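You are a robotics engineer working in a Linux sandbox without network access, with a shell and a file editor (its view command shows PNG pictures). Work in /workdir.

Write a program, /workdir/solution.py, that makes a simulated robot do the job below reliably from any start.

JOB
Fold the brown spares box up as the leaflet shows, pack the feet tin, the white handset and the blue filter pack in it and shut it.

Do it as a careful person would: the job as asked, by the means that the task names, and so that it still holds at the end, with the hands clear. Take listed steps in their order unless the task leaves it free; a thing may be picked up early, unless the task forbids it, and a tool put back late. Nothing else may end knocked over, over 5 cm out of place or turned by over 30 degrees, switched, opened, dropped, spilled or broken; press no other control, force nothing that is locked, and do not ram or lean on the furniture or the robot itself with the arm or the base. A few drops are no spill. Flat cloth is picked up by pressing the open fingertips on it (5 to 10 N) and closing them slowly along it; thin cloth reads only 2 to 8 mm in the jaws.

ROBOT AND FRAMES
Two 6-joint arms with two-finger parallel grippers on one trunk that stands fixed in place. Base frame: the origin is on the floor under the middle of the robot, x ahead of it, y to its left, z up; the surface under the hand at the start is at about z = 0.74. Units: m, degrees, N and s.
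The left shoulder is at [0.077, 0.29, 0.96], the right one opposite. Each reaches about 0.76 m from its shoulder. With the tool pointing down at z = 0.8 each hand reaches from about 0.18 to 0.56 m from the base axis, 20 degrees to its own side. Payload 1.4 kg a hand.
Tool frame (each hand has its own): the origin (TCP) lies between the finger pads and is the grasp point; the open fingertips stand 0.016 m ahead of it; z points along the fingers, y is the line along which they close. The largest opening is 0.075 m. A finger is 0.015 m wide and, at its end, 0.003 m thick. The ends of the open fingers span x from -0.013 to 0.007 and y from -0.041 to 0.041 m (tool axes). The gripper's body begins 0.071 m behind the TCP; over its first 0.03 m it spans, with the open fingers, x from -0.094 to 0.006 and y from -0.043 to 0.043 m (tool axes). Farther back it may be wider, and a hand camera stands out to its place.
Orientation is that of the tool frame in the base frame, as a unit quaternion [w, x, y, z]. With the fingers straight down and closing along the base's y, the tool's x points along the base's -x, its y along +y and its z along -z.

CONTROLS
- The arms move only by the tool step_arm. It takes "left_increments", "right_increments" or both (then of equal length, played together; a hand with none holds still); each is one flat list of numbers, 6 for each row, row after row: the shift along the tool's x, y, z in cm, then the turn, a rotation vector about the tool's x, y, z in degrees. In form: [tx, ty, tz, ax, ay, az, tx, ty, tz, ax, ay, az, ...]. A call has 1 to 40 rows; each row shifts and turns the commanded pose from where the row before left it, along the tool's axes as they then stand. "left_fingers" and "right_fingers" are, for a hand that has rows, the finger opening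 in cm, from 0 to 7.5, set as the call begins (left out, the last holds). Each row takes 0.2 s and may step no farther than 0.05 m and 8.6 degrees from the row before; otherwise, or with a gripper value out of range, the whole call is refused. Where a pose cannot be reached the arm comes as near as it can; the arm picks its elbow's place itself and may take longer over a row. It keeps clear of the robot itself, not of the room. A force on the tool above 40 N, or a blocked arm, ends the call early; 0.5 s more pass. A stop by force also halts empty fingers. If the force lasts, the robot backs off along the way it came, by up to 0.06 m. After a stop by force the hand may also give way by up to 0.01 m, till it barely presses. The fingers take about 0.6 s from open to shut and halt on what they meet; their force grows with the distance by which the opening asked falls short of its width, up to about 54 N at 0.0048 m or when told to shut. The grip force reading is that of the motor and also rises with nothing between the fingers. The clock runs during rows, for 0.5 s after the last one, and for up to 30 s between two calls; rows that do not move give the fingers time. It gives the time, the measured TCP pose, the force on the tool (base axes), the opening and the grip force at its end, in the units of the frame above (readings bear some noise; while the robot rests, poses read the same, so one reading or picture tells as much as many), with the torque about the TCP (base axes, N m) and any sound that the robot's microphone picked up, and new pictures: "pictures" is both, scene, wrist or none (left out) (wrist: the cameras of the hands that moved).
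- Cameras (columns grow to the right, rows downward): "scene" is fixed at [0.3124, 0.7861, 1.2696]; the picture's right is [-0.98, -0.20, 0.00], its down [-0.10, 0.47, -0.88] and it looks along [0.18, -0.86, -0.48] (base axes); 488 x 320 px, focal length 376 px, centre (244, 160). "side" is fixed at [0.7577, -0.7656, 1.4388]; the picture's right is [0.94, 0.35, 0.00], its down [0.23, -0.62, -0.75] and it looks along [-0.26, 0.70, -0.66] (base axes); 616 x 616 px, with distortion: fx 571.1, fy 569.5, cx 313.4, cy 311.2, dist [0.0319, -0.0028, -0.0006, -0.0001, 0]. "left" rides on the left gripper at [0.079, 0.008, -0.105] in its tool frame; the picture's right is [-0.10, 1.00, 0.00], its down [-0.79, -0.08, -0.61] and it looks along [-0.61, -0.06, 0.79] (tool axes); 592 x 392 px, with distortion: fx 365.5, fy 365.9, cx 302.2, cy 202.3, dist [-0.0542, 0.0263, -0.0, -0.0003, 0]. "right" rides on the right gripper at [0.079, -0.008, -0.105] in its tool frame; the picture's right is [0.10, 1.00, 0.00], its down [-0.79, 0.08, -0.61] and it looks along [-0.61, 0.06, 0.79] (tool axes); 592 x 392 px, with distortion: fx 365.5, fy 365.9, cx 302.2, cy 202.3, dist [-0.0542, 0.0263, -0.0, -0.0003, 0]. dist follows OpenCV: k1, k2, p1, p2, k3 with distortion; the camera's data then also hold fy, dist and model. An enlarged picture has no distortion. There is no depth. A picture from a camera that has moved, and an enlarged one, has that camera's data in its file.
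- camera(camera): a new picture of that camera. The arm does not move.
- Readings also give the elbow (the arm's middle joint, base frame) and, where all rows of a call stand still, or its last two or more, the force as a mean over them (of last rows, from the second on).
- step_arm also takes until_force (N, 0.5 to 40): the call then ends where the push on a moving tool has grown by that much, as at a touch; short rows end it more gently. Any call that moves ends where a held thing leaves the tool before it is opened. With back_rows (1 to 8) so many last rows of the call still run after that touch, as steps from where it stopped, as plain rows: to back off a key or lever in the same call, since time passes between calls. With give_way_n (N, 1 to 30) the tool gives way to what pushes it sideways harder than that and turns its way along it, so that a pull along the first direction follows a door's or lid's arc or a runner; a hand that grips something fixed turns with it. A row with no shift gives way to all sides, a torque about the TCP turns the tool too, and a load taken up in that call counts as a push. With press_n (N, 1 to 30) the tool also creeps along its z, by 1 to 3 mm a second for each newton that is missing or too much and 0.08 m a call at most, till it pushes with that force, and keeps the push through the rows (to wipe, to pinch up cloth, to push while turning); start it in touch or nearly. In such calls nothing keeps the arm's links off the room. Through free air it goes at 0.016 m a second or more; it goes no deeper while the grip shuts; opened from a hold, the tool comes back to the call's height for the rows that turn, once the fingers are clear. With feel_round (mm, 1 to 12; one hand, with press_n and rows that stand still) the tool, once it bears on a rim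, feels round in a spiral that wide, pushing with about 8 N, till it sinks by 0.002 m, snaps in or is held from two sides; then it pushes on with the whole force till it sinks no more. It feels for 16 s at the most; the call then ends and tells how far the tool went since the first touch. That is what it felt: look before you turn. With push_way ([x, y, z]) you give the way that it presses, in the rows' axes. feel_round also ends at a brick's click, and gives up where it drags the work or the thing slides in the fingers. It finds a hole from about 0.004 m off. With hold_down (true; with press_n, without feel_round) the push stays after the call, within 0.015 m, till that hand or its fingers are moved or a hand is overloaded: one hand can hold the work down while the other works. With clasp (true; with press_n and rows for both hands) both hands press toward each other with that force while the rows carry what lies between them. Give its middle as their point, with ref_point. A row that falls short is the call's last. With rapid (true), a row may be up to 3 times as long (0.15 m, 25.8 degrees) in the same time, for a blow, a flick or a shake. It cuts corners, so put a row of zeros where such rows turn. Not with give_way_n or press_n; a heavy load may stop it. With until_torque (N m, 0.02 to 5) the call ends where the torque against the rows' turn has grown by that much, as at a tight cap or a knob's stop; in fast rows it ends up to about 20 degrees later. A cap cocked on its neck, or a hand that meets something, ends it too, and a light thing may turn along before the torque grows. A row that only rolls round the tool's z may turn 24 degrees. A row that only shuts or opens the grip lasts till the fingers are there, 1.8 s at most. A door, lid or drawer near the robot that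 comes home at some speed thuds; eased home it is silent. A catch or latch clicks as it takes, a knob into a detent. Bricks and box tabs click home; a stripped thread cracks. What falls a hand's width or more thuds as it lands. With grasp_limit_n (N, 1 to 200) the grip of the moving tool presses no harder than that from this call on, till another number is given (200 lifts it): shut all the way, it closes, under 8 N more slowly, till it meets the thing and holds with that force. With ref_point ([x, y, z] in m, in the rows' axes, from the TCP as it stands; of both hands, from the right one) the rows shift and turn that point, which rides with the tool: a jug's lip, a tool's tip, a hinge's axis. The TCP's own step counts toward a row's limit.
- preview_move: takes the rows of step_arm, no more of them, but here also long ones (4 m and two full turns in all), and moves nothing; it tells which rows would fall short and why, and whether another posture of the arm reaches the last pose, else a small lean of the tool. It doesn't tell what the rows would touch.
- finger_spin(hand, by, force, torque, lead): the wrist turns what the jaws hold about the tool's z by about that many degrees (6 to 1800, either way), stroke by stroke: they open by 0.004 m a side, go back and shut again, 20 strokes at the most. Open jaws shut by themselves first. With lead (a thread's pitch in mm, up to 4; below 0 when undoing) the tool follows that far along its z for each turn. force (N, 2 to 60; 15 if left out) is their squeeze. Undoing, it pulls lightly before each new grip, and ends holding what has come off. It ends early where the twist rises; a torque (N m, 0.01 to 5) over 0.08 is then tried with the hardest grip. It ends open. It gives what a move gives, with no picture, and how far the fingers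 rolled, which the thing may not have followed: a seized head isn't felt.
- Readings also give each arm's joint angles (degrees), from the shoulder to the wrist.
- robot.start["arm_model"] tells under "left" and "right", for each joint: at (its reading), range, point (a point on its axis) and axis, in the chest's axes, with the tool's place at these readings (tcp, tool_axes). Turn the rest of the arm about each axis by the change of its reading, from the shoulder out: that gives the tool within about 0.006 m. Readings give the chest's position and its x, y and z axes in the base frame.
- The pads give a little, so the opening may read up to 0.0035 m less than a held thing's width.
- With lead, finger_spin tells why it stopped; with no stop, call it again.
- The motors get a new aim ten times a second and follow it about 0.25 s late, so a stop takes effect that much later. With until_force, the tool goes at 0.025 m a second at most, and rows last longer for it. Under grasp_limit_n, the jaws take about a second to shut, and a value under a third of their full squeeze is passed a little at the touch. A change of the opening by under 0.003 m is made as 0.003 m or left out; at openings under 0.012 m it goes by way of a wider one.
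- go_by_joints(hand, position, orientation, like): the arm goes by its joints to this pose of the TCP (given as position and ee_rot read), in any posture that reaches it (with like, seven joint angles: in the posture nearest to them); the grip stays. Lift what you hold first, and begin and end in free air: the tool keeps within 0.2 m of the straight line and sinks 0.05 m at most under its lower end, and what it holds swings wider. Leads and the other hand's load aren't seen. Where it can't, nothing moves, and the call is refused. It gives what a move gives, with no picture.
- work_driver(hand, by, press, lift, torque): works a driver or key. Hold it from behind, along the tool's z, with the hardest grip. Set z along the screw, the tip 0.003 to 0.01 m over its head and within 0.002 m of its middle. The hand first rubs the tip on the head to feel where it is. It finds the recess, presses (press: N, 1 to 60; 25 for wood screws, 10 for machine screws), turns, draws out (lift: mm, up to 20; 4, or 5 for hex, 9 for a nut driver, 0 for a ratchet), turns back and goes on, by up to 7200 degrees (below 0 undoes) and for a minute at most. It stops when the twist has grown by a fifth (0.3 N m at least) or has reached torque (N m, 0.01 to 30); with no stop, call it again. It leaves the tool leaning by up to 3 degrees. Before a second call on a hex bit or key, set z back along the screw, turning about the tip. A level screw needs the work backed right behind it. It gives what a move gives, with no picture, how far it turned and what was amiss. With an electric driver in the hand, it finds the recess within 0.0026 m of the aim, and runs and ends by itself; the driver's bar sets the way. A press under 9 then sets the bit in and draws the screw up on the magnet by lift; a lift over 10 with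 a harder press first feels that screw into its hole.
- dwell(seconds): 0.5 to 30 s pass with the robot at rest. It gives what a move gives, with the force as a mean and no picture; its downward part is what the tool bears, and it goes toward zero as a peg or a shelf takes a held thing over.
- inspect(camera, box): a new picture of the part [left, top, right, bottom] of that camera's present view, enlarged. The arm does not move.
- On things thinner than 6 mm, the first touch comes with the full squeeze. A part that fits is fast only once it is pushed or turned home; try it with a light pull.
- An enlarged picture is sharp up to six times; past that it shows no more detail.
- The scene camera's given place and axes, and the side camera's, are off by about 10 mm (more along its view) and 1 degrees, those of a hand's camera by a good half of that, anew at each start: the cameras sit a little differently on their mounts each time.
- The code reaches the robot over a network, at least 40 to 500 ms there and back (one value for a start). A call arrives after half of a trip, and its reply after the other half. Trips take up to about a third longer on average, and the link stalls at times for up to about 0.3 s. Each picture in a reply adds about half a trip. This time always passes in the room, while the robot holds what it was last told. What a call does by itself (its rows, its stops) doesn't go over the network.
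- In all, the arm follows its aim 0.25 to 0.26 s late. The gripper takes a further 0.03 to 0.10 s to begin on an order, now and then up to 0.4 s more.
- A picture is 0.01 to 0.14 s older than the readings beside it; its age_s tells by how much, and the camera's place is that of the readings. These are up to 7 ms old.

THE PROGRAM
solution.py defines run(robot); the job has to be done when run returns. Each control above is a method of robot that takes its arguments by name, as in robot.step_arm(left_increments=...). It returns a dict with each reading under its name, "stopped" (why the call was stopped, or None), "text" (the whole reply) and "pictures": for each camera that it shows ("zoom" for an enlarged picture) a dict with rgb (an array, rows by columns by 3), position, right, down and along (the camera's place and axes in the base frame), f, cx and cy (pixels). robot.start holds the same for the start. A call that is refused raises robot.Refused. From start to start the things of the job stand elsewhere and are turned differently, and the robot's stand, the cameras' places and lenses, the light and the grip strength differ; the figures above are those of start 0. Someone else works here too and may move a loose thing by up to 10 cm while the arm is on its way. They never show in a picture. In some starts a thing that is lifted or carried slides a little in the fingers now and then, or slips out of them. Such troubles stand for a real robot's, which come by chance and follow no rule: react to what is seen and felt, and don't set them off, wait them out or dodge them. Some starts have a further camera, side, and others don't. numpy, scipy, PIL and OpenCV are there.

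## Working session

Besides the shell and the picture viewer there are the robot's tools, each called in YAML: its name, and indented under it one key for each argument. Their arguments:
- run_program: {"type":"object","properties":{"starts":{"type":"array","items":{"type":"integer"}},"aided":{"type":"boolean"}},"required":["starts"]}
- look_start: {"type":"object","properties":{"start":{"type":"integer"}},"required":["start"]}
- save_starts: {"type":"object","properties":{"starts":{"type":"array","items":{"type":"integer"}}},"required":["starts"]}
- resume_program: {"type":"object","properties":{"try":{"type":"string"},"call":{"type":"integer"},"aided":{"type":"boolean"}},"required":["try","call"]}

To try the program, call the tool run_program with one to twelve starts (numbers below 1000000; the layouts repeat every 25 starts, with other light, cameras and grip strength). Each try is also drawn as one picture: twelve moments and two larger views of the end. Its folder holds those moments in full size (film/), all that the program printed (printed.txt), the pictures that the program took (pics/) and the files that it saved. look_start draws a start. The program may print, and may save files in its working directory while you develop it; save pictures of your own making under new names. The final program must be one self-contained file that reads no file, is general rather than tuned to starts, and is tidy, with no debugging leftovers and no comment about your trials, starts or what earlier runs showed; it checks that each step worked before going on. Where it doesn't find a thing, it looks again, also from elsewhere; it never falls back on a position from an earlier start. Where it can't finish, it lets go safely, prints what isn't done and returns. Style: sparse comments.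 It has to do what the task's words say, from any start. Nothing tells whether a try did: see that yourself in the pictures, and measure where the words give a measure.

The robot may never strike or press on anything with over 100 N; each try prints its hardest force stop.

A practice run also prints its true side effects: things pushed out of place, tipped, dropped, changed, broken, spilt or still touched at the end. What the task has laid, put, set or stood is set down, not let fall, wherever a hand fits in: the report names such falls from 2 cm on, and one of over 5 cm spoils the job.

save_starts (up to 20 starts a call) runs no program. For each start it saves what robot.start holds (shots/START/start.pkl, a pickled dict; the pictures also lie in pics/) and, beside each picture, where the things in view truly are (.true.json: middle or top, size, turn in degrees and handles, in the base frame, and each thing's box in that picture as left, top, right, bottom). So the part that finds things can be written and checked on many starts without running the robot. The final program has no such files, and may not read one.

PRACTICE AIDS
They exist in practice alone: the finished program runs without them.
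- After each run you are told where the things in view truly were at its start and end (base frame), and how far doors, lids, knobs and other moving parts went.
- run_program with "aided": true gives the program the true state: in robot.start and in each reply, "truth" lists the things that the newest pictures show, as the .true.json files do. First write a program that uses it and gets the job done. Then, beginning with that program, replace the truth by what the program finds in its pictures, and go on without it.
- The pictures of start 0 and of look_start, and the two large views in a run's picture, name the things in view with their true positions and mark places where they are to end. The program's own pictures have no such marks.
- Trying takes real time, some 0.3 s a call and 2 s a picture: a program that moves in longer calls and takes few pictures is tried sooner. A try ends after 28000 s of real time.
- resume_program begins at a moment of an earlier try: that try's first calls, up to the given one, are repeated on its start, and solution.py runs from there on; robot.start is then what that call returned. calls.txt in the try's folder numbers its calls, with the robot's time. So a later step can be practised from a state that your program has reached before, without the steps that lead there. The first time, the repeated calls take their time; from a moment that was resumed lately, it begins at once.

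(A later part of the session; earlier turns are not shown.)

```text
truly, at the end (base frame, m): brown spares box middle [0.429, 0.128, 0.741], turned 177.0 degrees; feet tin middle [0.457, 0.15, 0.755], turned 153.0 degrees; brown spares box inside top [0.429, 0.126, 0.743], turned 177.0 degrees; white handset middle [0.422, 0.085, 0.751], turned -93.0 degrees; blue filter pack middle [0.388, 0.16, 0.753], turned 177.0 degrees; brown spares box wall top middle [0.433, 0.211, 0.787], turned to 88.7 degrees (shut 90.0, open 0.0); brown spares box right front ear middle [0.375, 0.214, 0.764], turned to 89.6 degrees (shut 90.0, open 0.0); brown spares box front wall middle [0.433, 0.215, 0.764], turned to 89.3 degrees (shut 90.0, open 0.0); brown spares box lid flap middle [0.433, 0.203, 0.769], turned to 86.6 degrees (shut 90.0, open 0.0); brown spares box inner wall middle [0.433, 0.208, 0.765], turned to 90.5 degrees (shut 90.0, open 0.0); brown spares box left front ear middle [0.491, 0.208, 0.764], turned to 89.6 degrees (shut 90.0, open 0.0); brown spares box lid middle [0.429, 0.121, 0.787], turned to 92.7 degrees (shut 90.0, open 0.0); brown spares box right lid wing middle [0.346, 0.128, 0.769], turned to 88.3 degrees (shut 90.0, open 0.0); brown spares box right side middle [0.342, 0.132, 0.764], turned to 89.1 degrees (shut 90.0, open 0.0); brown spares box back wall middle [0.425, 0.04, 0.764], turned to 87.1 degrees (shut 90.0, open 0.0); brown spares box left lid wing middle [0.511, 0.12, 0.769], turned to 87.5 degrees (shut 90.0, open 0.0)
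truly, parts that move: brown spares box right back ear turns from 90 (shut) to 0 (open) degrees: 0 at the start, -33.3 to 170.7 on the way, 89.3 at the end; brown spares box inner wall turns from 90 (shut) to 0 (open) degrees: 0 at the start, -0.1 to 107.9 on the way, 90.5 at the end; brown spares box wall top turns from 90 (shut) to 0 (open) degrees: 0 at the start, 0 to 98.2 on the way, 88.7 at the end; brown spares box right lid wing turns from 90 (shut) to 0 (open) degrees: 0 at the start, 0 to 162.5 on the way, 88.3 at the end; brown spares box front wall turns from 90 (shut) to 0 (open) degrees: -0 at the start, -0.6 to 90.7 on the way, 89.3 at the end; brown spares box right front ear turns from 90 (shut) to 0 (open) degrees: -0 at the start, -32.9 to 172 on the way, 89.6 at the end; brown spares box right side turns from 90 (shut) to 0 (open) degrees: 0 at the start, 0 to 150.4 on the way, 89.1 at the end; brown spares box back wall turns from 90 (shut) to 0 (open) degrees: -0 at the start, -0.1 to 90.6 on the way, 87.1 at the end
Done: finding the box.
Done: freeing it.
Done: folding the sides up.
Done: turning the ears in.
Done: locking the front wall.
Done: folding the lid's wings and flap.
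Done: packing.
Done: shutting the lid.
The box is folded, packed and shut.

start 157: the program ran to its end; ended at 1789 s after 785 calls; force stops 1, the hardest at 40 N; side effects: none; picture: runs/071_start157/film.png
truly, at the start (base frame, m): brown spares box middle [0.382, 0.06, 0.741], turned 174.0 degrees; feet tin middle [0.56, 0.257, 0.752], turned 84.0 degrees; brown spares box inside top [0.382, 0.058, 0.743], turned 174.0 degrees; white handset middle [0.553, 0.37, 0.748], turned 144.0 degrees; blue filter pack middle [0.742, -0.308, 0.75], turned 169.0 degrees; brown spares box right back ear middle [0.263, -0.038, 0.741], turned to 0.0 degrees (shut 90.0, open 0.0); brown spares box right lid wing middle [0.262, -0.146, 0.741], turned to 0.0 degrees (shut 90.0, open 0.0); brown spares box back wall middle [0.371, -0.049, 0.741], turned to -0.0 degrees (shut 90.0, open 0.0); brown spares box lid middle [0.361, -0.152, 0.741], turned to -0.0 degrees (shut 90.0, open 0.0); brown spares box right side middle [0.273, 0.07, 0.741], turned to 0.0 degrees (shut 90.0, open 0.0); brown spares box lid flap middle [0.351, -0.251, 0.741], turned to 0.0 degrees (shut 90.0, open 0.0); brown spares box left back ear middle [0.479, -0.059, 0.741], turned to 0.0 degrees (shut 90.0, open 0.0); brown spares box left lid wing middle [0.459, -0.165, 0.741], turned to 0.0 degrees (shut 90.0, open 0.0); brown spares box left side middle [0.49, 0.049, 0.741], turned to 0.0 degrees (shut 90.0, open 0.0); brown spares box right front ear middle [0.284, 0.182, 0.741], turned to -0.0 degrees (shut 90.0, open 0.0); brown spares box front wall middle [0.392, 0.169, 0.741], turned to -0.0 degrees (shut 90.0, open 0.0)
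truly, at the end (base frame, m): brown spares box middle [0.392, 0.117, 0.741], turned 179.0 degrees; feet tin middle [0.42, 0.141, 0.755], turned 113.0 degrees; brown spares box inside top [0.392, 0.116, 0.743], turned 179.0 degrees; white handset middle [0.389, 0.074, 0.751], turned 88.0 degrees; blue filter pack middle [0.345, 0.151, 0.753], turned -179.0 degrees; brown spares box wall top middle [0.393, 0.201, 0.787], turned to 88.7 degrees (shut 90.0, open 0.0); brown spares box right front ear middle [0.335, 0.202, 0.764], turned to 89.6 degrees (shut 90.0, open 0.0); brown spares box front wall middle [0.393, 0.204, 0.764], turned to 89.3 degrees (shut 90.0, open 0.0); brown spares box lid flap middle [0.393, 0.193, 0.769], turned to 86.8 degrees (shut 90.0, open 0.0); brown spares box inner wall middle [0.393, 0.197, 0.765], turned to 90.4 degrees (shut 90.0, open 0.0); brown spares box left front ear middle [0.451, 0.2, 0.764], turned to 89.6 degrees (shut 90.0, open 0.0); folded orange t-shirt middle [0.383, -0.408, 0.771], turned -89.0 degrees; folded orange t-shirt middle [0.381, -0.405, 0.75], turned -91.0 degrees; brown spares box lid middle [0.392, 0.11, 0.787], turned to 92.6 degrees (shut 90.0, open 0.0); brown spares box right lid wing middle [0.309, 0.114, 0.769], turned to 87.5 degrees (shut 90.0, open 0.0); brown spares box right side middle [0.305, 0.119, 0.764], turned to 89.1 degrees (shut 90.0, open 0.0)
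truly, parts that move: brown spares box right back ear turns from 90 (shut) to 0 (open) degrees: 0 at the start, -33 to 172 on the way, 89.3 at the end; brown spares box right lid wing turns from 90 (shut) to 0 (open) degrees: 0 at the start, 0 to 163.1 on the way, 87.5 at the end; brown spares box back wall turns from 90 (shut) to 0 (open) degrees: -0 at the start, -0.1 to 90.6 on the way, 87.1 at the end; brown spares box lid turns from 90 (shut) to 0 (open) degrees: -0 at the start, -0.5 to 92.6 on the way, 92.6 at the end; brown spares box right side turns from 90 (shut) to 0 (open) degrees: 0 at the start, 0 to 150.2 on the way, 89.1 at the end; brown spares box lid flap turns from 90 (shut) to 0 (open) degrees: 0 at the start, 0 to 112.3 on the way, 86.8 at the end; brown spares box left back ear turns from 90 (shut) to 0 (open) degrees: 0 at the start, -16.2 to 172 on the way, 89.3 at the end; brown spares box left lid wing turns from 90 (shut) to 0 (open) degrees: 0 at the start, 0 to 158.8 on the way, 87.4 at the end
Done: finding the box.
Done: freeing it.
Done: folding the sides up.
Done: turning the ears in.
Done: locking the front wall.
Done: folding the lid's wings and flap.
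Done: packing.
Done: shutting the lid.
The box is folded, packed and shut.

start 158: the program ran to its end; ended at 1757 s after 828 calls; force stops 1, the hardest at 40 N; side effects: none; picture: runs/071_start158/film.png
truly, at the start (base frame, m): brown spares box middle [0.526, 0.09, 0.741], turned -174.0 degrees; feet tin middle [0.414, 0.321, 0.752], turned 152.0 degrees; brown spares box inside top [0.526, 0.088, 0.743], turned -174.0 degrees; white handset middle [0.571, 0.379, 0.748], turned -115.0 degrees; blue filter pack middle [0.682, -0.334, 0.75], turned -129.0 degrees; brown spares box right front ear middle [0.405, 0.189, 0.741], turned to -0.0 degrees (shut 90.0, open 0.0); brown spares box right back ear middle [0.429, -0.03, 0.741], turned to 0.0 degrees (shut 90.0, open 0.0); brown spares box right side middle [0.417, 0.078, 0.741], turned to 0.0 degrees (shut 90.0, open 0.0); brown spares box wall top middle [0.511, 0.224, 0.741], turned to 0.0 degrees (shut 90.0, open 0.0); brown spares box inner wall middle [0.508, 0.249, 0.741], turned to 0.0 degrees (shut 90.0, open 0.0); brown spares box front wall middle [0.513, 0.198, 0.741], turned to -0.0 degrees (shut 90.0, open 0.0); brown spares box right lid wing middle [0.451, -0.136, 0.741], turned to 0.0 degrees (shut 90.0, open 0.0); brown spares box back wall middle [0.538, -0.019, 0.741], turned to -0.0 degrees (shut 90.0, open 0.0); brown spares box left front ear middle [0.622, 0.213, 0.741], turned to -0.0 degrees (shut 90.0, open 0.0); brown spares box lid middle [0.549, -0.122, 0.741], turned to -0.0 degrees (shut 90.0, open 0.0); brown spares box left side middle [0.634, 0.102, 0.741], turned to -0.0 degrees (shut 90.0, open 0.0)
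truly, at the end (base frame, m): brown spares box middle [0.427, 0.121, 0.741], turned 179.0 degrees; feet tin middle [0.454, 0.146, 0.755], turned -77.0 degrees; white handset middle [0.423, 0.079, 0.751], turned -92.0 degrees; blue filter pack middle [0.386, 0.154, 0.753], turned 0.0 degrees; brown spares box wall top middle [0.429, 0.205, 0.787], turned to 89.2 degrees (shut 90.0, open 0.0); brown spares box right front ear middle [0.371, 0.206, 0.764], turned to 89.6 degrees (shut 90.0, open 0.0); brown spares box front wall middle [0.429, 0.208, 0.764], turned to 89.3 degrees (shut 90.0, open 0.0); brown spares box lid flap middle [0.429, 0.196, 0.769], turned to 86.7 degrees (shut 90.0, open 0.0); brown spares box inner wall middle [0.429, 0.201, 0.764], turned to 89.9 degrees (shut 90.0, open 0.0); brown spares box left front ear middle [0.488, 0.203, 0.764], turned to 89.6 degrees (shut 90.0, open 0.0); brown spares box lid middle [0.427, 0.114, 0.787], turned to 92.8 degrees (shut 90.0, open 0.0); folded orange t-shirt middle [0.483, -0.408, 0.771], turned -89.0 degrees; brown spares box right lid wing middle [0.345, 0.119, 0.769], turned to 89.1 degrees (shut 90.0, open 0.0); brown spares box right side middle [0.34, 0.123, 0.764], turned to 89.1 degrees (shut 90.0, open 0.0); folded orange t-shirt middle [0.481, -0.405, 0.75], turned -91.0 degrees; brown spares box left lid wing middle [0.51, 0.115, 0.769], turned to 88.2 degrees (shut 90.0, open 0.0)
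truly, parts that move: brown spares box right front ear turns from 90 (shut) to 0 (open) degrees: -0 at the start, -32.4 to 172 on the way, 89.6 at the end; brown spares box right back ear turns from 90 (shut) to 0 (open) degrees: 0 at the start, -32.8 to 172 on the way, 89.3 at the end; brown spares box right side turns from 90 (shut) to 0 (open) degrees: 0 at the start, 0 to 150.3 on the way, 89.1 at the end; brown spares box wall top turns from 90 (shut) to 0 (open) degrees: 0 at the start, 0 to 97.9 on the way, 89.2 at the end; brown spares box inner wall turns from 90 (shut) to 0 (open) degrees: 0 at the start, -0.1 to 108 on the way, 89.9 at the end; brown spares box front wall turns from 90 (shut) to 0 (open) degrees: -0 at the start, -0.1 to 90.5 on the way, 89.3 at the end; brown spares box right lid wing turns from 90 (shut) to 0 (open) degrees: 0 at the start, 0 to 164.2 on the way, 89.1 at the end; brown spares box back wall turns from 90 (shut) to 0 (open) degrees: -0 at the start, -0.2 to 90.6 on the way, 87.2 at the end
Done: finding the box.
Done: freeing it.
Done: folding the sides up.
Done: turning the ears in.
Done: locking the front wall.
Done: folding the lid's wings and flap.
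Done: packing.
Done: shutting the lid.
The box is folded, packed and shut.

start 159: the program ran to its end; ended at 1803 s after 925 calls; force stops 1, the hardest at 40 N; side effects: none; picture: runs/071_start159/film.png
truly, at the start (base frame, m): brown spares box middle [0.468, 0.132, 0.741], turned -169.0 degrees; feet tin middle [0.587, 0.355, 0.752], turned 19.0 degrees; brown spares box inside top [0.468, 0.13, 0.743], turned -169.0 degrees; white handset middle [0.657, 0.123, 0.748], turned -179.0 degrees; blue filter pack middle [0.747, -0.378, 0.75], turned 108.0 degrees; brown spares box right front ear middle [0.34, 0.221, 0.741], turned to -0.0 degrees (shut 90.0, open 0.0); brown spares box right lid wing middle [0.411, -0.099, 0.741], turned to 0.0 degrees (shut 90.0, open 0.0); brown spares box right side middle [0.361, 0.111, 0.741], turned to 0.0 degrees (shut 90.0, open 0.0); brown spares box front wall middle [0.447, 0.239, 0.741], turned to -0.0 degrees (shut 90.0, open 0.0); brown spares box right back ear middle [0.381, 0.005, 0.741], turned to 0.0 degrees (shut 90.0, open 0.0); brown spares box wall top middle [0.442, 0.265, 0.741], turned to 0.0 degrees (shut 90.0, open 0.0); brown spares box inner wall middle [0.438, 0.29, 0.741], turned to 0.0 degrees (shut 90.0, open 0.0); brown spares box lid middle [0.508, -0.078, 0.741], turned to -0.0 degrees (shut 90.0, open 0.0); brown spares box back wall middle [0.488, 0.025, 0.741], turned to -0.0 degrees (shut 90.0, open 0.0); brown spares box lid flap middle [0.527, -0.175, 0.741], turned to 0.0 degrees (shut 90.0, open 0.0); brown spares box left front ear middle [0.554, 0.262, 0.741], turned to -0.0 degrees (shut 90.0, open 0.0)
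truly, at the end (base frame, m): brown spares box middle [0.406, 0.115, 0.741], turned 177.0 degrees; feet tin middle [0.434, 0.14, 0.755], turned -52.0 degrees; brown spares box inside top [0.406, 0.113, 0.743], turned 177.0 degrees; white handset middle [0.406, 0.072, 0.751], turned 88.0 degrees; blue filter pack middle [0.362, 0.144, 0.753], turned 179.0 degrees; brown spares box wall top middle [0.41, 0.199, 0.787], turned to 90.2 degrees (shut 90.0, open 0.0); brown spares box right front ear middle [0.351, 0.201, 0.764], turned to 89.6 degrees (shut 90.0, open 0.0); brown spares box front wall middle [0.41, 0.202, 0.764], turned to 89.3 degrees (shut 90.0, open 0.0); brown spares box lid flap middle [0.409, 0.19, 0.769], turned to 86.7 degrees (shut 90.0, open 0.0); brown spares box inner wall middle [0.409, 0.195, 0.764], turned to 88.9 degrees (shut 90.0, open 0.0); brown spares box left front ear middle [0.468, 0.196, 0.764], turned to 89.6 degrees (shut 90.0, open 0.0); brown spares box lid middle [0.405, 0.108, 0.787], turned to 92.8 degrees (shut 90.0, open 0.0); brown spares box right lid wing middle [0.323, 0.115, 0.769], turned to 87.5 degrees (shut 90.0, open 0.0); brown spares box right side middle [0.319, 0.119, 0.764], turned to 89.2 degrees (shut 90.0, open 0.0); folded orange t-shirt middle [0.471, -0.417, 0.771], turned -67.0 degrees; folded orange t-shirt middle [0.48, -0.404, 0.75], turned -90.0 degrees
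truly, parts that move: brown spares box right front ear turns from 90 (shut) to 0 (open) degrees: -0 at the start, -29.4 to 172 on the way, 89.6 at the end; brown spares box right lid wing turns from 90 (shut) to 0 (open) degrees: 0 at the start, 0 to 159 on the way, 87.5 at the end; brown spares box right side turns from 90 (shut) to 0 (open) degrees: 0 at the start, 0 to 149.4 on the way, 89.2 at the end; brown spares box front wall turns from 90 (shut) to 0 (open) degrees: -0 at the start, -0.6 to 90.7 on the way, 89.3 at the end; brown spares box right back ear turns from 90 (shut) to 0 (open) degrees: 0 at the start, -29.7 to 172 on the way, 89.3 at the end; brown spares box wall top turns from 90 (shut) to 0 (open) degrees: 0 at the start, 0 to 98.2 on the way, 90.2 at the end; brown spares box inner wall turns from 90 (shut) to 0 (open) degrees: 0 at the start, -0.1 to 107.7 on the way, 88.9 at the end; brown spares box lid turns from 90 (shut) to 0 (open) degrees: -0 at the start, -0.4 to 92.8 on the way, 92.8 at the end
Done: finding the box.
Done: freeing it.
Done: folding the sides up.
Done: turning the ears in.
Done: locking the front wall.
Done: folding the lid's wings and flap.
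packing the blue filter pack: the blue filter pack is no longer between the fingers
Done: packing.
Done: shutting the lid.
The box is folded, packed and shut.

start 160: the program ran to its end; ended at 2274 s after 982 calls; force stops 0; side effects: none; picture: runs/071_start160/film.png
truly, at the start (base frame, m): brown spares box middle [0.336, -0.061, 0.742], turned 8.0 degrees; feet tin middle [0.223, 0.359, 0.752], turned -129.0 degrees; brown spares box inside top [0.336, -0.06, 0.744], turned 8.0 degrees; white handset middle [0.418, 0.329, 0.748], turned 151.0 degrees; blue filter pack middle [0.644, -0.32, 0.75], turned 79.0 degrees; brown spares box lid flap middle [0.293, 0.248, 0.742], turned to -0.0 degrees (shut 90.0, open 0.0); brown spares box lid middle [0.307, 0.15, 0.742], turned to -0.0 degrees (shut 90.0, open 0.0); brown spares box right lid wing middle [0.405, 0.166, 0.743], turned to -0.0 degrees (shut 90.0, open 0.0); brown spares box left side middle [0.228, -0.076, 0.742], turned to 0.0 degrees (shut 90.0, open 0.0); brown spares box left lid wing middle [0.208, 0.139, 0.742], turned to 0.0 degrees (shut 90.0, open 0.0); brown spares box left back ear middle [0.213, 0.031, 0.742], turned to 0.0 degrees (shut 90.0, open 0.0); brown spares box back wall middle [0.321, 0.047, 0.742], turned to -0.0 degrees (shut 90.0, open 0.0); brown spares box left front ear middle [0.244, -0.187, 0.742], turned to -0.0 degrees (shut 90.0, open 0.0); brown spares box front wall middle [0.351, -0.17, 0.742], turned to -0.0 degrees (shut 90.0, open 0.0); brown spares box right back ear middle [0.429, 0.061, 0.743], turned to -0.0 degrees (shut 90.0, open 0.0); brown spares box wall top middle [0.355, -0.195, 0.742], turned to -0.0 degrees (shut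 90.0, open 0.0)
truly, at the end (base frame, m): brown spares box middle [0.404, -0.224, 0.741], turned -2.0 degrees; feet tin middle [0.426, -0.245, 0.755], turned 34.0 degrees; brown spares box inside top [0.404, -0.223, 0.743], turned -2.0 degrees; white handset middle [0.402, -0.151, 0.762], turned -91.0 degrees; blue filter pack middle [0.36, -0.243, 0.753], turned 179.0 degrees; brown spares box wall top middle [0.402, -0.308, 0.787], turned to 90.2 degrees (shut 90.0, open 0.0); brown spares box front wall middle [0.401, -0.311, 0.764], turned to 89.4 degrees (shut 90.0, open 0.0); brown spares box inner wall middle [0.402, -0.304, 0.764], turned to 88.9 degrees (shut 90.0, open 0.0); brown spares box left front ear middle [0.343, -0.306, 0.764], turned to 89.6 degrees (shut 90.0, open 0.0); brown spares box right front ear middle [0.46, -0.31, 0.764], turned to 89.6 degrees (shut 90.0, open 0.0); brown spares box lid flap middle [0.414, 0.074, 0.809], turned to 28.0 degrees (shut 90.0, open 0.0); brown spares box left side middle [0.318, -0.221, 0.764], turned to 89.2 degrees (shut 90.0, open 0.0); brown spares box right side middle [0.491, -0.227, 0.764], turned to 89.2 degrees (shut 90.0, open 0.0); folded orange t-shirt middle [0.277, -0.433, 0.771], turned -99.0 degrees; folded orange t-shirt middle [0.276, -0.435, 0.75], turned -102.0 degrees; brown spares box right back ear middle [0.468, -0.143, 0.764], turned to 90.4 degrees (shut 90.0, open 0.0)
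truly, parts that move: brown spares box lid flap turns from 90 (shut) to 0 (open) degrees: -0 at the start, -2.6 to 112.9 on the way, 28 at the end; brown spares box lid turns from 90 (shut) to 0 (open) degrees: -0 at the start, -0.4 to 69.6 on the way, 17.7 at the end; brown spares box right lid wing turns from 90 (shut) to 0 (open) degrees: -0 at the start, -0 to 160.1 on the way, 75.5 at the end; brown spares box left side turns from 90 (shut) to 0 (open) degrees: 0 at the start, 0 to 150.2 on the way, 89.2 at the end; brown spares box left lid wing turns from 90 (shut) to 0 (open) degrees: 0 at the start, 0 to 154.7 on the way, 86.4 at the end; brown spares box left back ear turns from 90 (shut) to 0 (open) degrees: 0 at the start, -32.9 to 171.9 on the way, 70.6 at the end; brown spares box back wall turns from 90 (shut) to 0 (open) degrees: -0 at the start, -1.1 to 90.6 on the way, 1.3 at the end; brown spares box left front ear turns from 90 (shut) to 0 (open) degrees: -0 at the start, -32.4 to 172 on the way, 89.6 at the end
Done: finding the box.
Done: freeing it.
Done: folding the sides up.
Done: turning the ears in.
Done: locking the front wall.
Done: folding the lid's wings and flap.
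Done: packing.
shutting the lid: right hand out of reach, approached as far as the arm can: row 4 (row 4: the arm would meet the other arm; short by 0.003 m and 0.0 degrees)
Gave up: finding the box again. Not done: shutting the lid.
```

```bash
cd /workdir
sed -n 280,368p src/70_fold.py; tail -130 runs/071_start160/calls.txt | awk '{printf "%s:%s:%s ", $1,$2,$4} END{print ""}'; ls runs/071_start160/pics | grep png | tail -50 | tr '\n' ' '
```

```text
        x, y, z = self.box.frame.local(self.tin.frame().at(0, 0, self.tin.size[2] + CARD))
        return self.plan_held(work, avoid, press, z, hold_x=(x - 2, x + 4, x + 10, 1), hold_y=(y - 10, y - 4, y + 2, 1),
                              hand={self.back_hand: 0}, **ranges)

    def raise_lid(self):
        """Sets the flap's crease, then lifts the lid by it, pulling so that the back wall folds."""
        frame, hand = self.box.frame, self.back_hand
        angle = self.box.angles["back"] + self.box.angles["lid"]
        first = np.clip(angle + self.box.angles["flap"] - 80, -30, 20)

        def pose(c, a, lean, beyond=18.0, pull=0.0, out=0.0):
            y, z = polar(WALL + LID, a) + polar(beyond, 90 + lean) + (HALF + out, CARD / 2)
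            return frame.pose(c.x, y, z, 180, c.lean_x, lean, push=(0, *polar(pull, a + 11)))

        def work(c):
            return [raised(pose(c, angle, first, out=18), 0.07), pose(c, angle, first, out=18), pose(c, 0, 24),
                    pose(c, 45, 20), pose(c, c.top, c.last)], 40

        c = self.plan_packed(work, x=(-20, 0, 30, 2), top=(65, 82, 82, 8), last=(5, 15, 20, 2), lean_x=(-25, 0, 0, 4))
        self.begin_held(c, raised(pose(c, angle, first, out=18), 0.07), 40)
        self.go(hand, pose(c, angle, first, out=18), step=0.015)
        self.go(hand, pose(c, angle, first), step=0.008, rest=0)
        self.go(hand, pose(c, angle, first), fingers=0, grasp_limit_n=20, rest=4)
        if not 1.2 < self.arms.opening(hand) < 8:
            raise Hindered("the jaws missed the flap")
        if angle < 10:
            self.go(hand, *[pose(c, 0, lean) for lean in np.linspace(first, 24, 5)], grasp_limit_n=HARD)
        self.go(hand, *[pose(c, a, np.interp(a, (0, 45, c.top), (24, 20, c.last)), pull=4)
                        for a in np.linspace(angle + 8, c.top, 8)], step=0.012, grasp_limit_n=25, holding=True)
        self.go(hand, pose(c, 60, 15), pose(c, 48, 12), pose(c, 36, 5), step=0.012)
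        self.squeeze(hand, 44)
        self.go(hand, pose(c, 36, 5, 70), pose(c, 36, 5, 70, out=60), rest=0)

    def shut_lid(self):
        """One hand swings the lid over, then backs the box while the other tucks the flap in."""
        arms, frame, back, front = self.arms, self.box.frame, self.back_hand, self.front_hand
        angle, flap = self.box.angles["back"] + 0.8 * self.box.angles["lid"], self.box.angles["flap"]

        def hinge(a):
            return polar(WALL, min(a, 90)) + (HALF, CARD / 2)

        def under(c, a, gap=6.0, push=0.8):
            lean = np.interp(a, (35, 90), (-45, c.lean))
            along = max(270 + lean, 180 + a)
            y, z = hinge(a) + polar(LID, a) + polar(36, along) + polar(gap, along + 90)
            return frame.pose(c.x, y, z, 180, c.lean_x, lean, push=(0, *polar(push, a + 90)))

        def on_lid(c, a, radius, gap=3.0):
            y, z = hinge(a) + polar(radius, a) + polar(gap, a - 90)
            return frame.pose(c.x, y, z, 180, c.lean_x, c.lean, push=(0, *polar(0.9, a + 90)))

        def backing(c, y, z, push=0.0):
            return frame.pose(10, y, z, 180, c.lean_x, c.lean, push=(0, -push, 0))

        def astride(y, z, lean, push=(0, 0)):
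            y, z = polar(16, lean) + (y, z)
            return frame.pose(0, y, z, 180, 0, lean, push=(0, *push))

        def on_flap(a, fold, gap=2.5, push=0.0):
            tip = hinge(a) + polar(LID, a) + polar(20, a + fold) + polar(gap, a + fold - 90)
            return astride(*tip, max(a - 134, 27), polar(push, a + fold + 90))

        def work(c):
            return [under(c, angle, 35), under(c, 90), on_lid(c, 133, 128)], 0

        halfway = frame.world(Shape({**self.box.angles, "back": 90, "lid": 42}).rim(carried_by(["lid"]))[0])
        c = self.plan_packed(work, halfway, 10, hold_heading=(170, 180, 190, 1), hold_lean_x=(-10, 0, 10, 3),
                             hold_lean_y=(35, 43, 48, 1), x=(-10, 0, 30, 3), lean=(-40, -20, -15, 4),
                             lean_x=(-25, 0, 0, 4))
        self.begin_held(c, raised(under(c, angle, 60), 0.08), 0)
        self.go(back, under(c, angle, 60, 0), under(c, angle, 14, 0), step=0.015, rest=0)
        self.go(back, *[under(c, a) for a in np.linspace(angle + 3, 90, 6)],
                *[on_lid(c, a, 128) for a in (100, 111, 122, 133)], step=0.012)
        radius = np.linalg.norm(frame.local(arms.pose(back)[0])[1:] - hinge(90))
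        arms.bear(front, NO_PUSH)
        p, R = arms.pose(front)
        self.go(front, (p + 0.004 * UP, R), (p + 0.008 * UP - 0.09 * R[:, 2], R),
                frame.pose(0, -150, 110, 180, 0, 30), step=0.02, rest=0)
        self.go(back, on_lid(c, 142, radius), on_lid(c, 151, radius), step=0.012)
        self.go(front, on_flap(151, flap, 35), on_flap(151, flap, 12), fingers=30, rest=0)
        self.go(front, on_flap(153, flap + 8, push=0.8), step=0.005)
        self.go(back, on_lid(c, 151, radius, 25)[:2], backing(c, HALF + 20, 75), backing(c, HALF + 20, 34), rest=0)
        self.go(back, backing(c, HALF + 4, 34), step=0.005)
        tuck = [on_flap(158, max(flap + 8, 82), push=1.5), on_flap(162, 104, push=4)]
        arms.move({front: tuck, back: [backing(c, HALF + 3, 34, push) for push in (1.5, 4)]}, step=0.005)
        self.go(front, on_flap(166, 112, push=4), on_flap(170, 110, push=4), step=0.005)
        arms.move({front: [astride(-76, 54, 25), astride(-83, 53, 5)], back: [backing(c, HALF + 4, 34)]}, step=0.005)
        self.go(front, astride(-84, 49, 0, (0, -5)), step=0.005, rest=2)
        self.go(back, backing(c, HALF + 15, 34))
853:1934.8:go_by_joints 854:1938.0:step_arm 855:1940.9:step_arm 856:1943.1:go_by_joints 857:1944.2:go_by_joints 858:1948.7:step_arm 859:1950.6:step_arm 860:1952.3:step_arm 861:1954.8:step_arm 862:1957.9:step_arm 863:1960.0:step_arm 864:1961.5:step_arm 865:1965.5:step_arm 866:1969.3:step_arm 867:1975.8:step_arm 868:1979.7:step_arm 869:1981.4:step_arm 870:1983.2:step_arm 871:1984.7:step_arm 872:1986.2:step_arm 873:1990.5:step_arm 874:1993.4:step_arm 875:1998.0:go_by_joints 876:1999.0:go_by_joints 877:2003.4:step_arm 878:2005.3:step_arm 879:2007.0:step_arm 880:2009.0:step_arm 881:2012.7:step_arm 882:2015.6:step_arm 883:2023.5:step_arm 884:2025.0:step_arm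 885:2028.0:step_arm 886:2029.8:step_arm 887:2031.5:step_arm 888:2032.8:step_arm 889:2034.5:step_arm 890:2035.8:step_arm 891:2037.2:step_arm 892:2038.9:step_arm 893:2040.0:go_by_joints 894:2044.3:step_arm 895:2047.2:step_arm 896:2052.2:go_by_joints 897:2053.3:go_by_joints 898:2057.0:step_arm 899:2058.5:step_arm 900:2061.2:step_arm 901:2063.7:step_arm 902:2065.8:step_arm 903:2070.1:step_arm 904:2072.9:step_arm 905:2075.9:step_arm 906:2078.8:step_arm 907:2080.8:go_by_joints 908:2081.9:go_by_joints 909:2086.3:step_arm 910:2088.2:step_arm 911:2089.9:step_arm 912:2091.9:step_arm 913:2095.9:step_arm 914:2098.7:step_arm 915:2104.7:step_arm 916:2105.9:step_arm 917:2108.8:step_arm 918:2110.7:step_arm 919:2112.4:step_arm 920:2114.3:step_arm 921:2117.0:step_arm 922:2118.9:step_arm 923:2121.3:step_arm 924:2123.6:step_arm 925:2126.1:step_arm 926:2128.0:step_arm 927:2129.3:step_arm 928:2130.6:step_arm 929:2132.0:step_arm 930:2133.5:step_arm 931:2134.8:step_arm 932:2136.4:step_arm 933:2137.9:step_arm 934:2139.4:step_arm 935:2143.7:step_arm 936:2146.6:step_arm 937:2151.4:go_by_joints 938:2152.4:go_by_joints 939:2156.8:step_arm 940:2158.7:step_arm 941:2160.4:step_arm 942:2162.5:step_arm 943:2165.6:step_arm 944:2168.4:step_arm 945:2176.3:step_arm 946:2177.6:step_arm 947:2180.5:step_arm 948:2182.4:step_arm 949:2184.5:step_arm 950:2186.4:step_arm 951:2189.1:step_arm 952:2190.9:step_arm 953:2193.6:step_arm 954:2195.9:step_arm 955:2198.4:step_arm 956:2200.3:step_arm 957:2201.6:step_arm 958:2202.8:step_arm 959:2204.3:step_arm 960:2205.8:step_arm 961:2207.1:step_arm 962:2208.8:step_arm 963:2210.2:step_arm 964:2211.7:step_arm 965:2216.0:step_arm 966:2218.9:step_arm 967:2225.2:step_arm 968:2228.0:step_arm 969:2236.3:go_by_joints 970:2237.4:go_by_joints 971:2242.2:step_arm 972:2243.7:step_arm 973:2246.4:step_arm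 974:2249.5:step_arm 975:2251.6:step_arm 976:2253.0:step_arm 977:2257.3:step_arm 978:2260.2:step_arm 979:2263.3:step_arm 980:2266.3:step_arm 981:2270.8:step_arm 982:2273.7:step_arm 
850_left.png 850_right.png 854_left.png 855_left.png 856_left.png 866_left.png 866_right.png 867_left.png 867_right.png 872_right.png 874_left.png 875_left.png 876_left.png 886_left.png 886_right.png 887_left.png 887_right.png 891_right.png 892_right.png 893_right.png 894_right.png 904_left.png 904_right.png 905_left.png 905_right.png 910_right.png 916_left.png 916_right.png 917_left.png 917_right.png 920_left.png 920_right.png 921_left.png 921_right.png 939_left.png 939_right.png 940_left.png 940_right.png 961_left.png 961_right.png 962_left.png 962_right.png 970_left.png 970_right.png 971_left.png 971_right.png 972_left.png 972_right.png 973_left.png 973_right.png 
```

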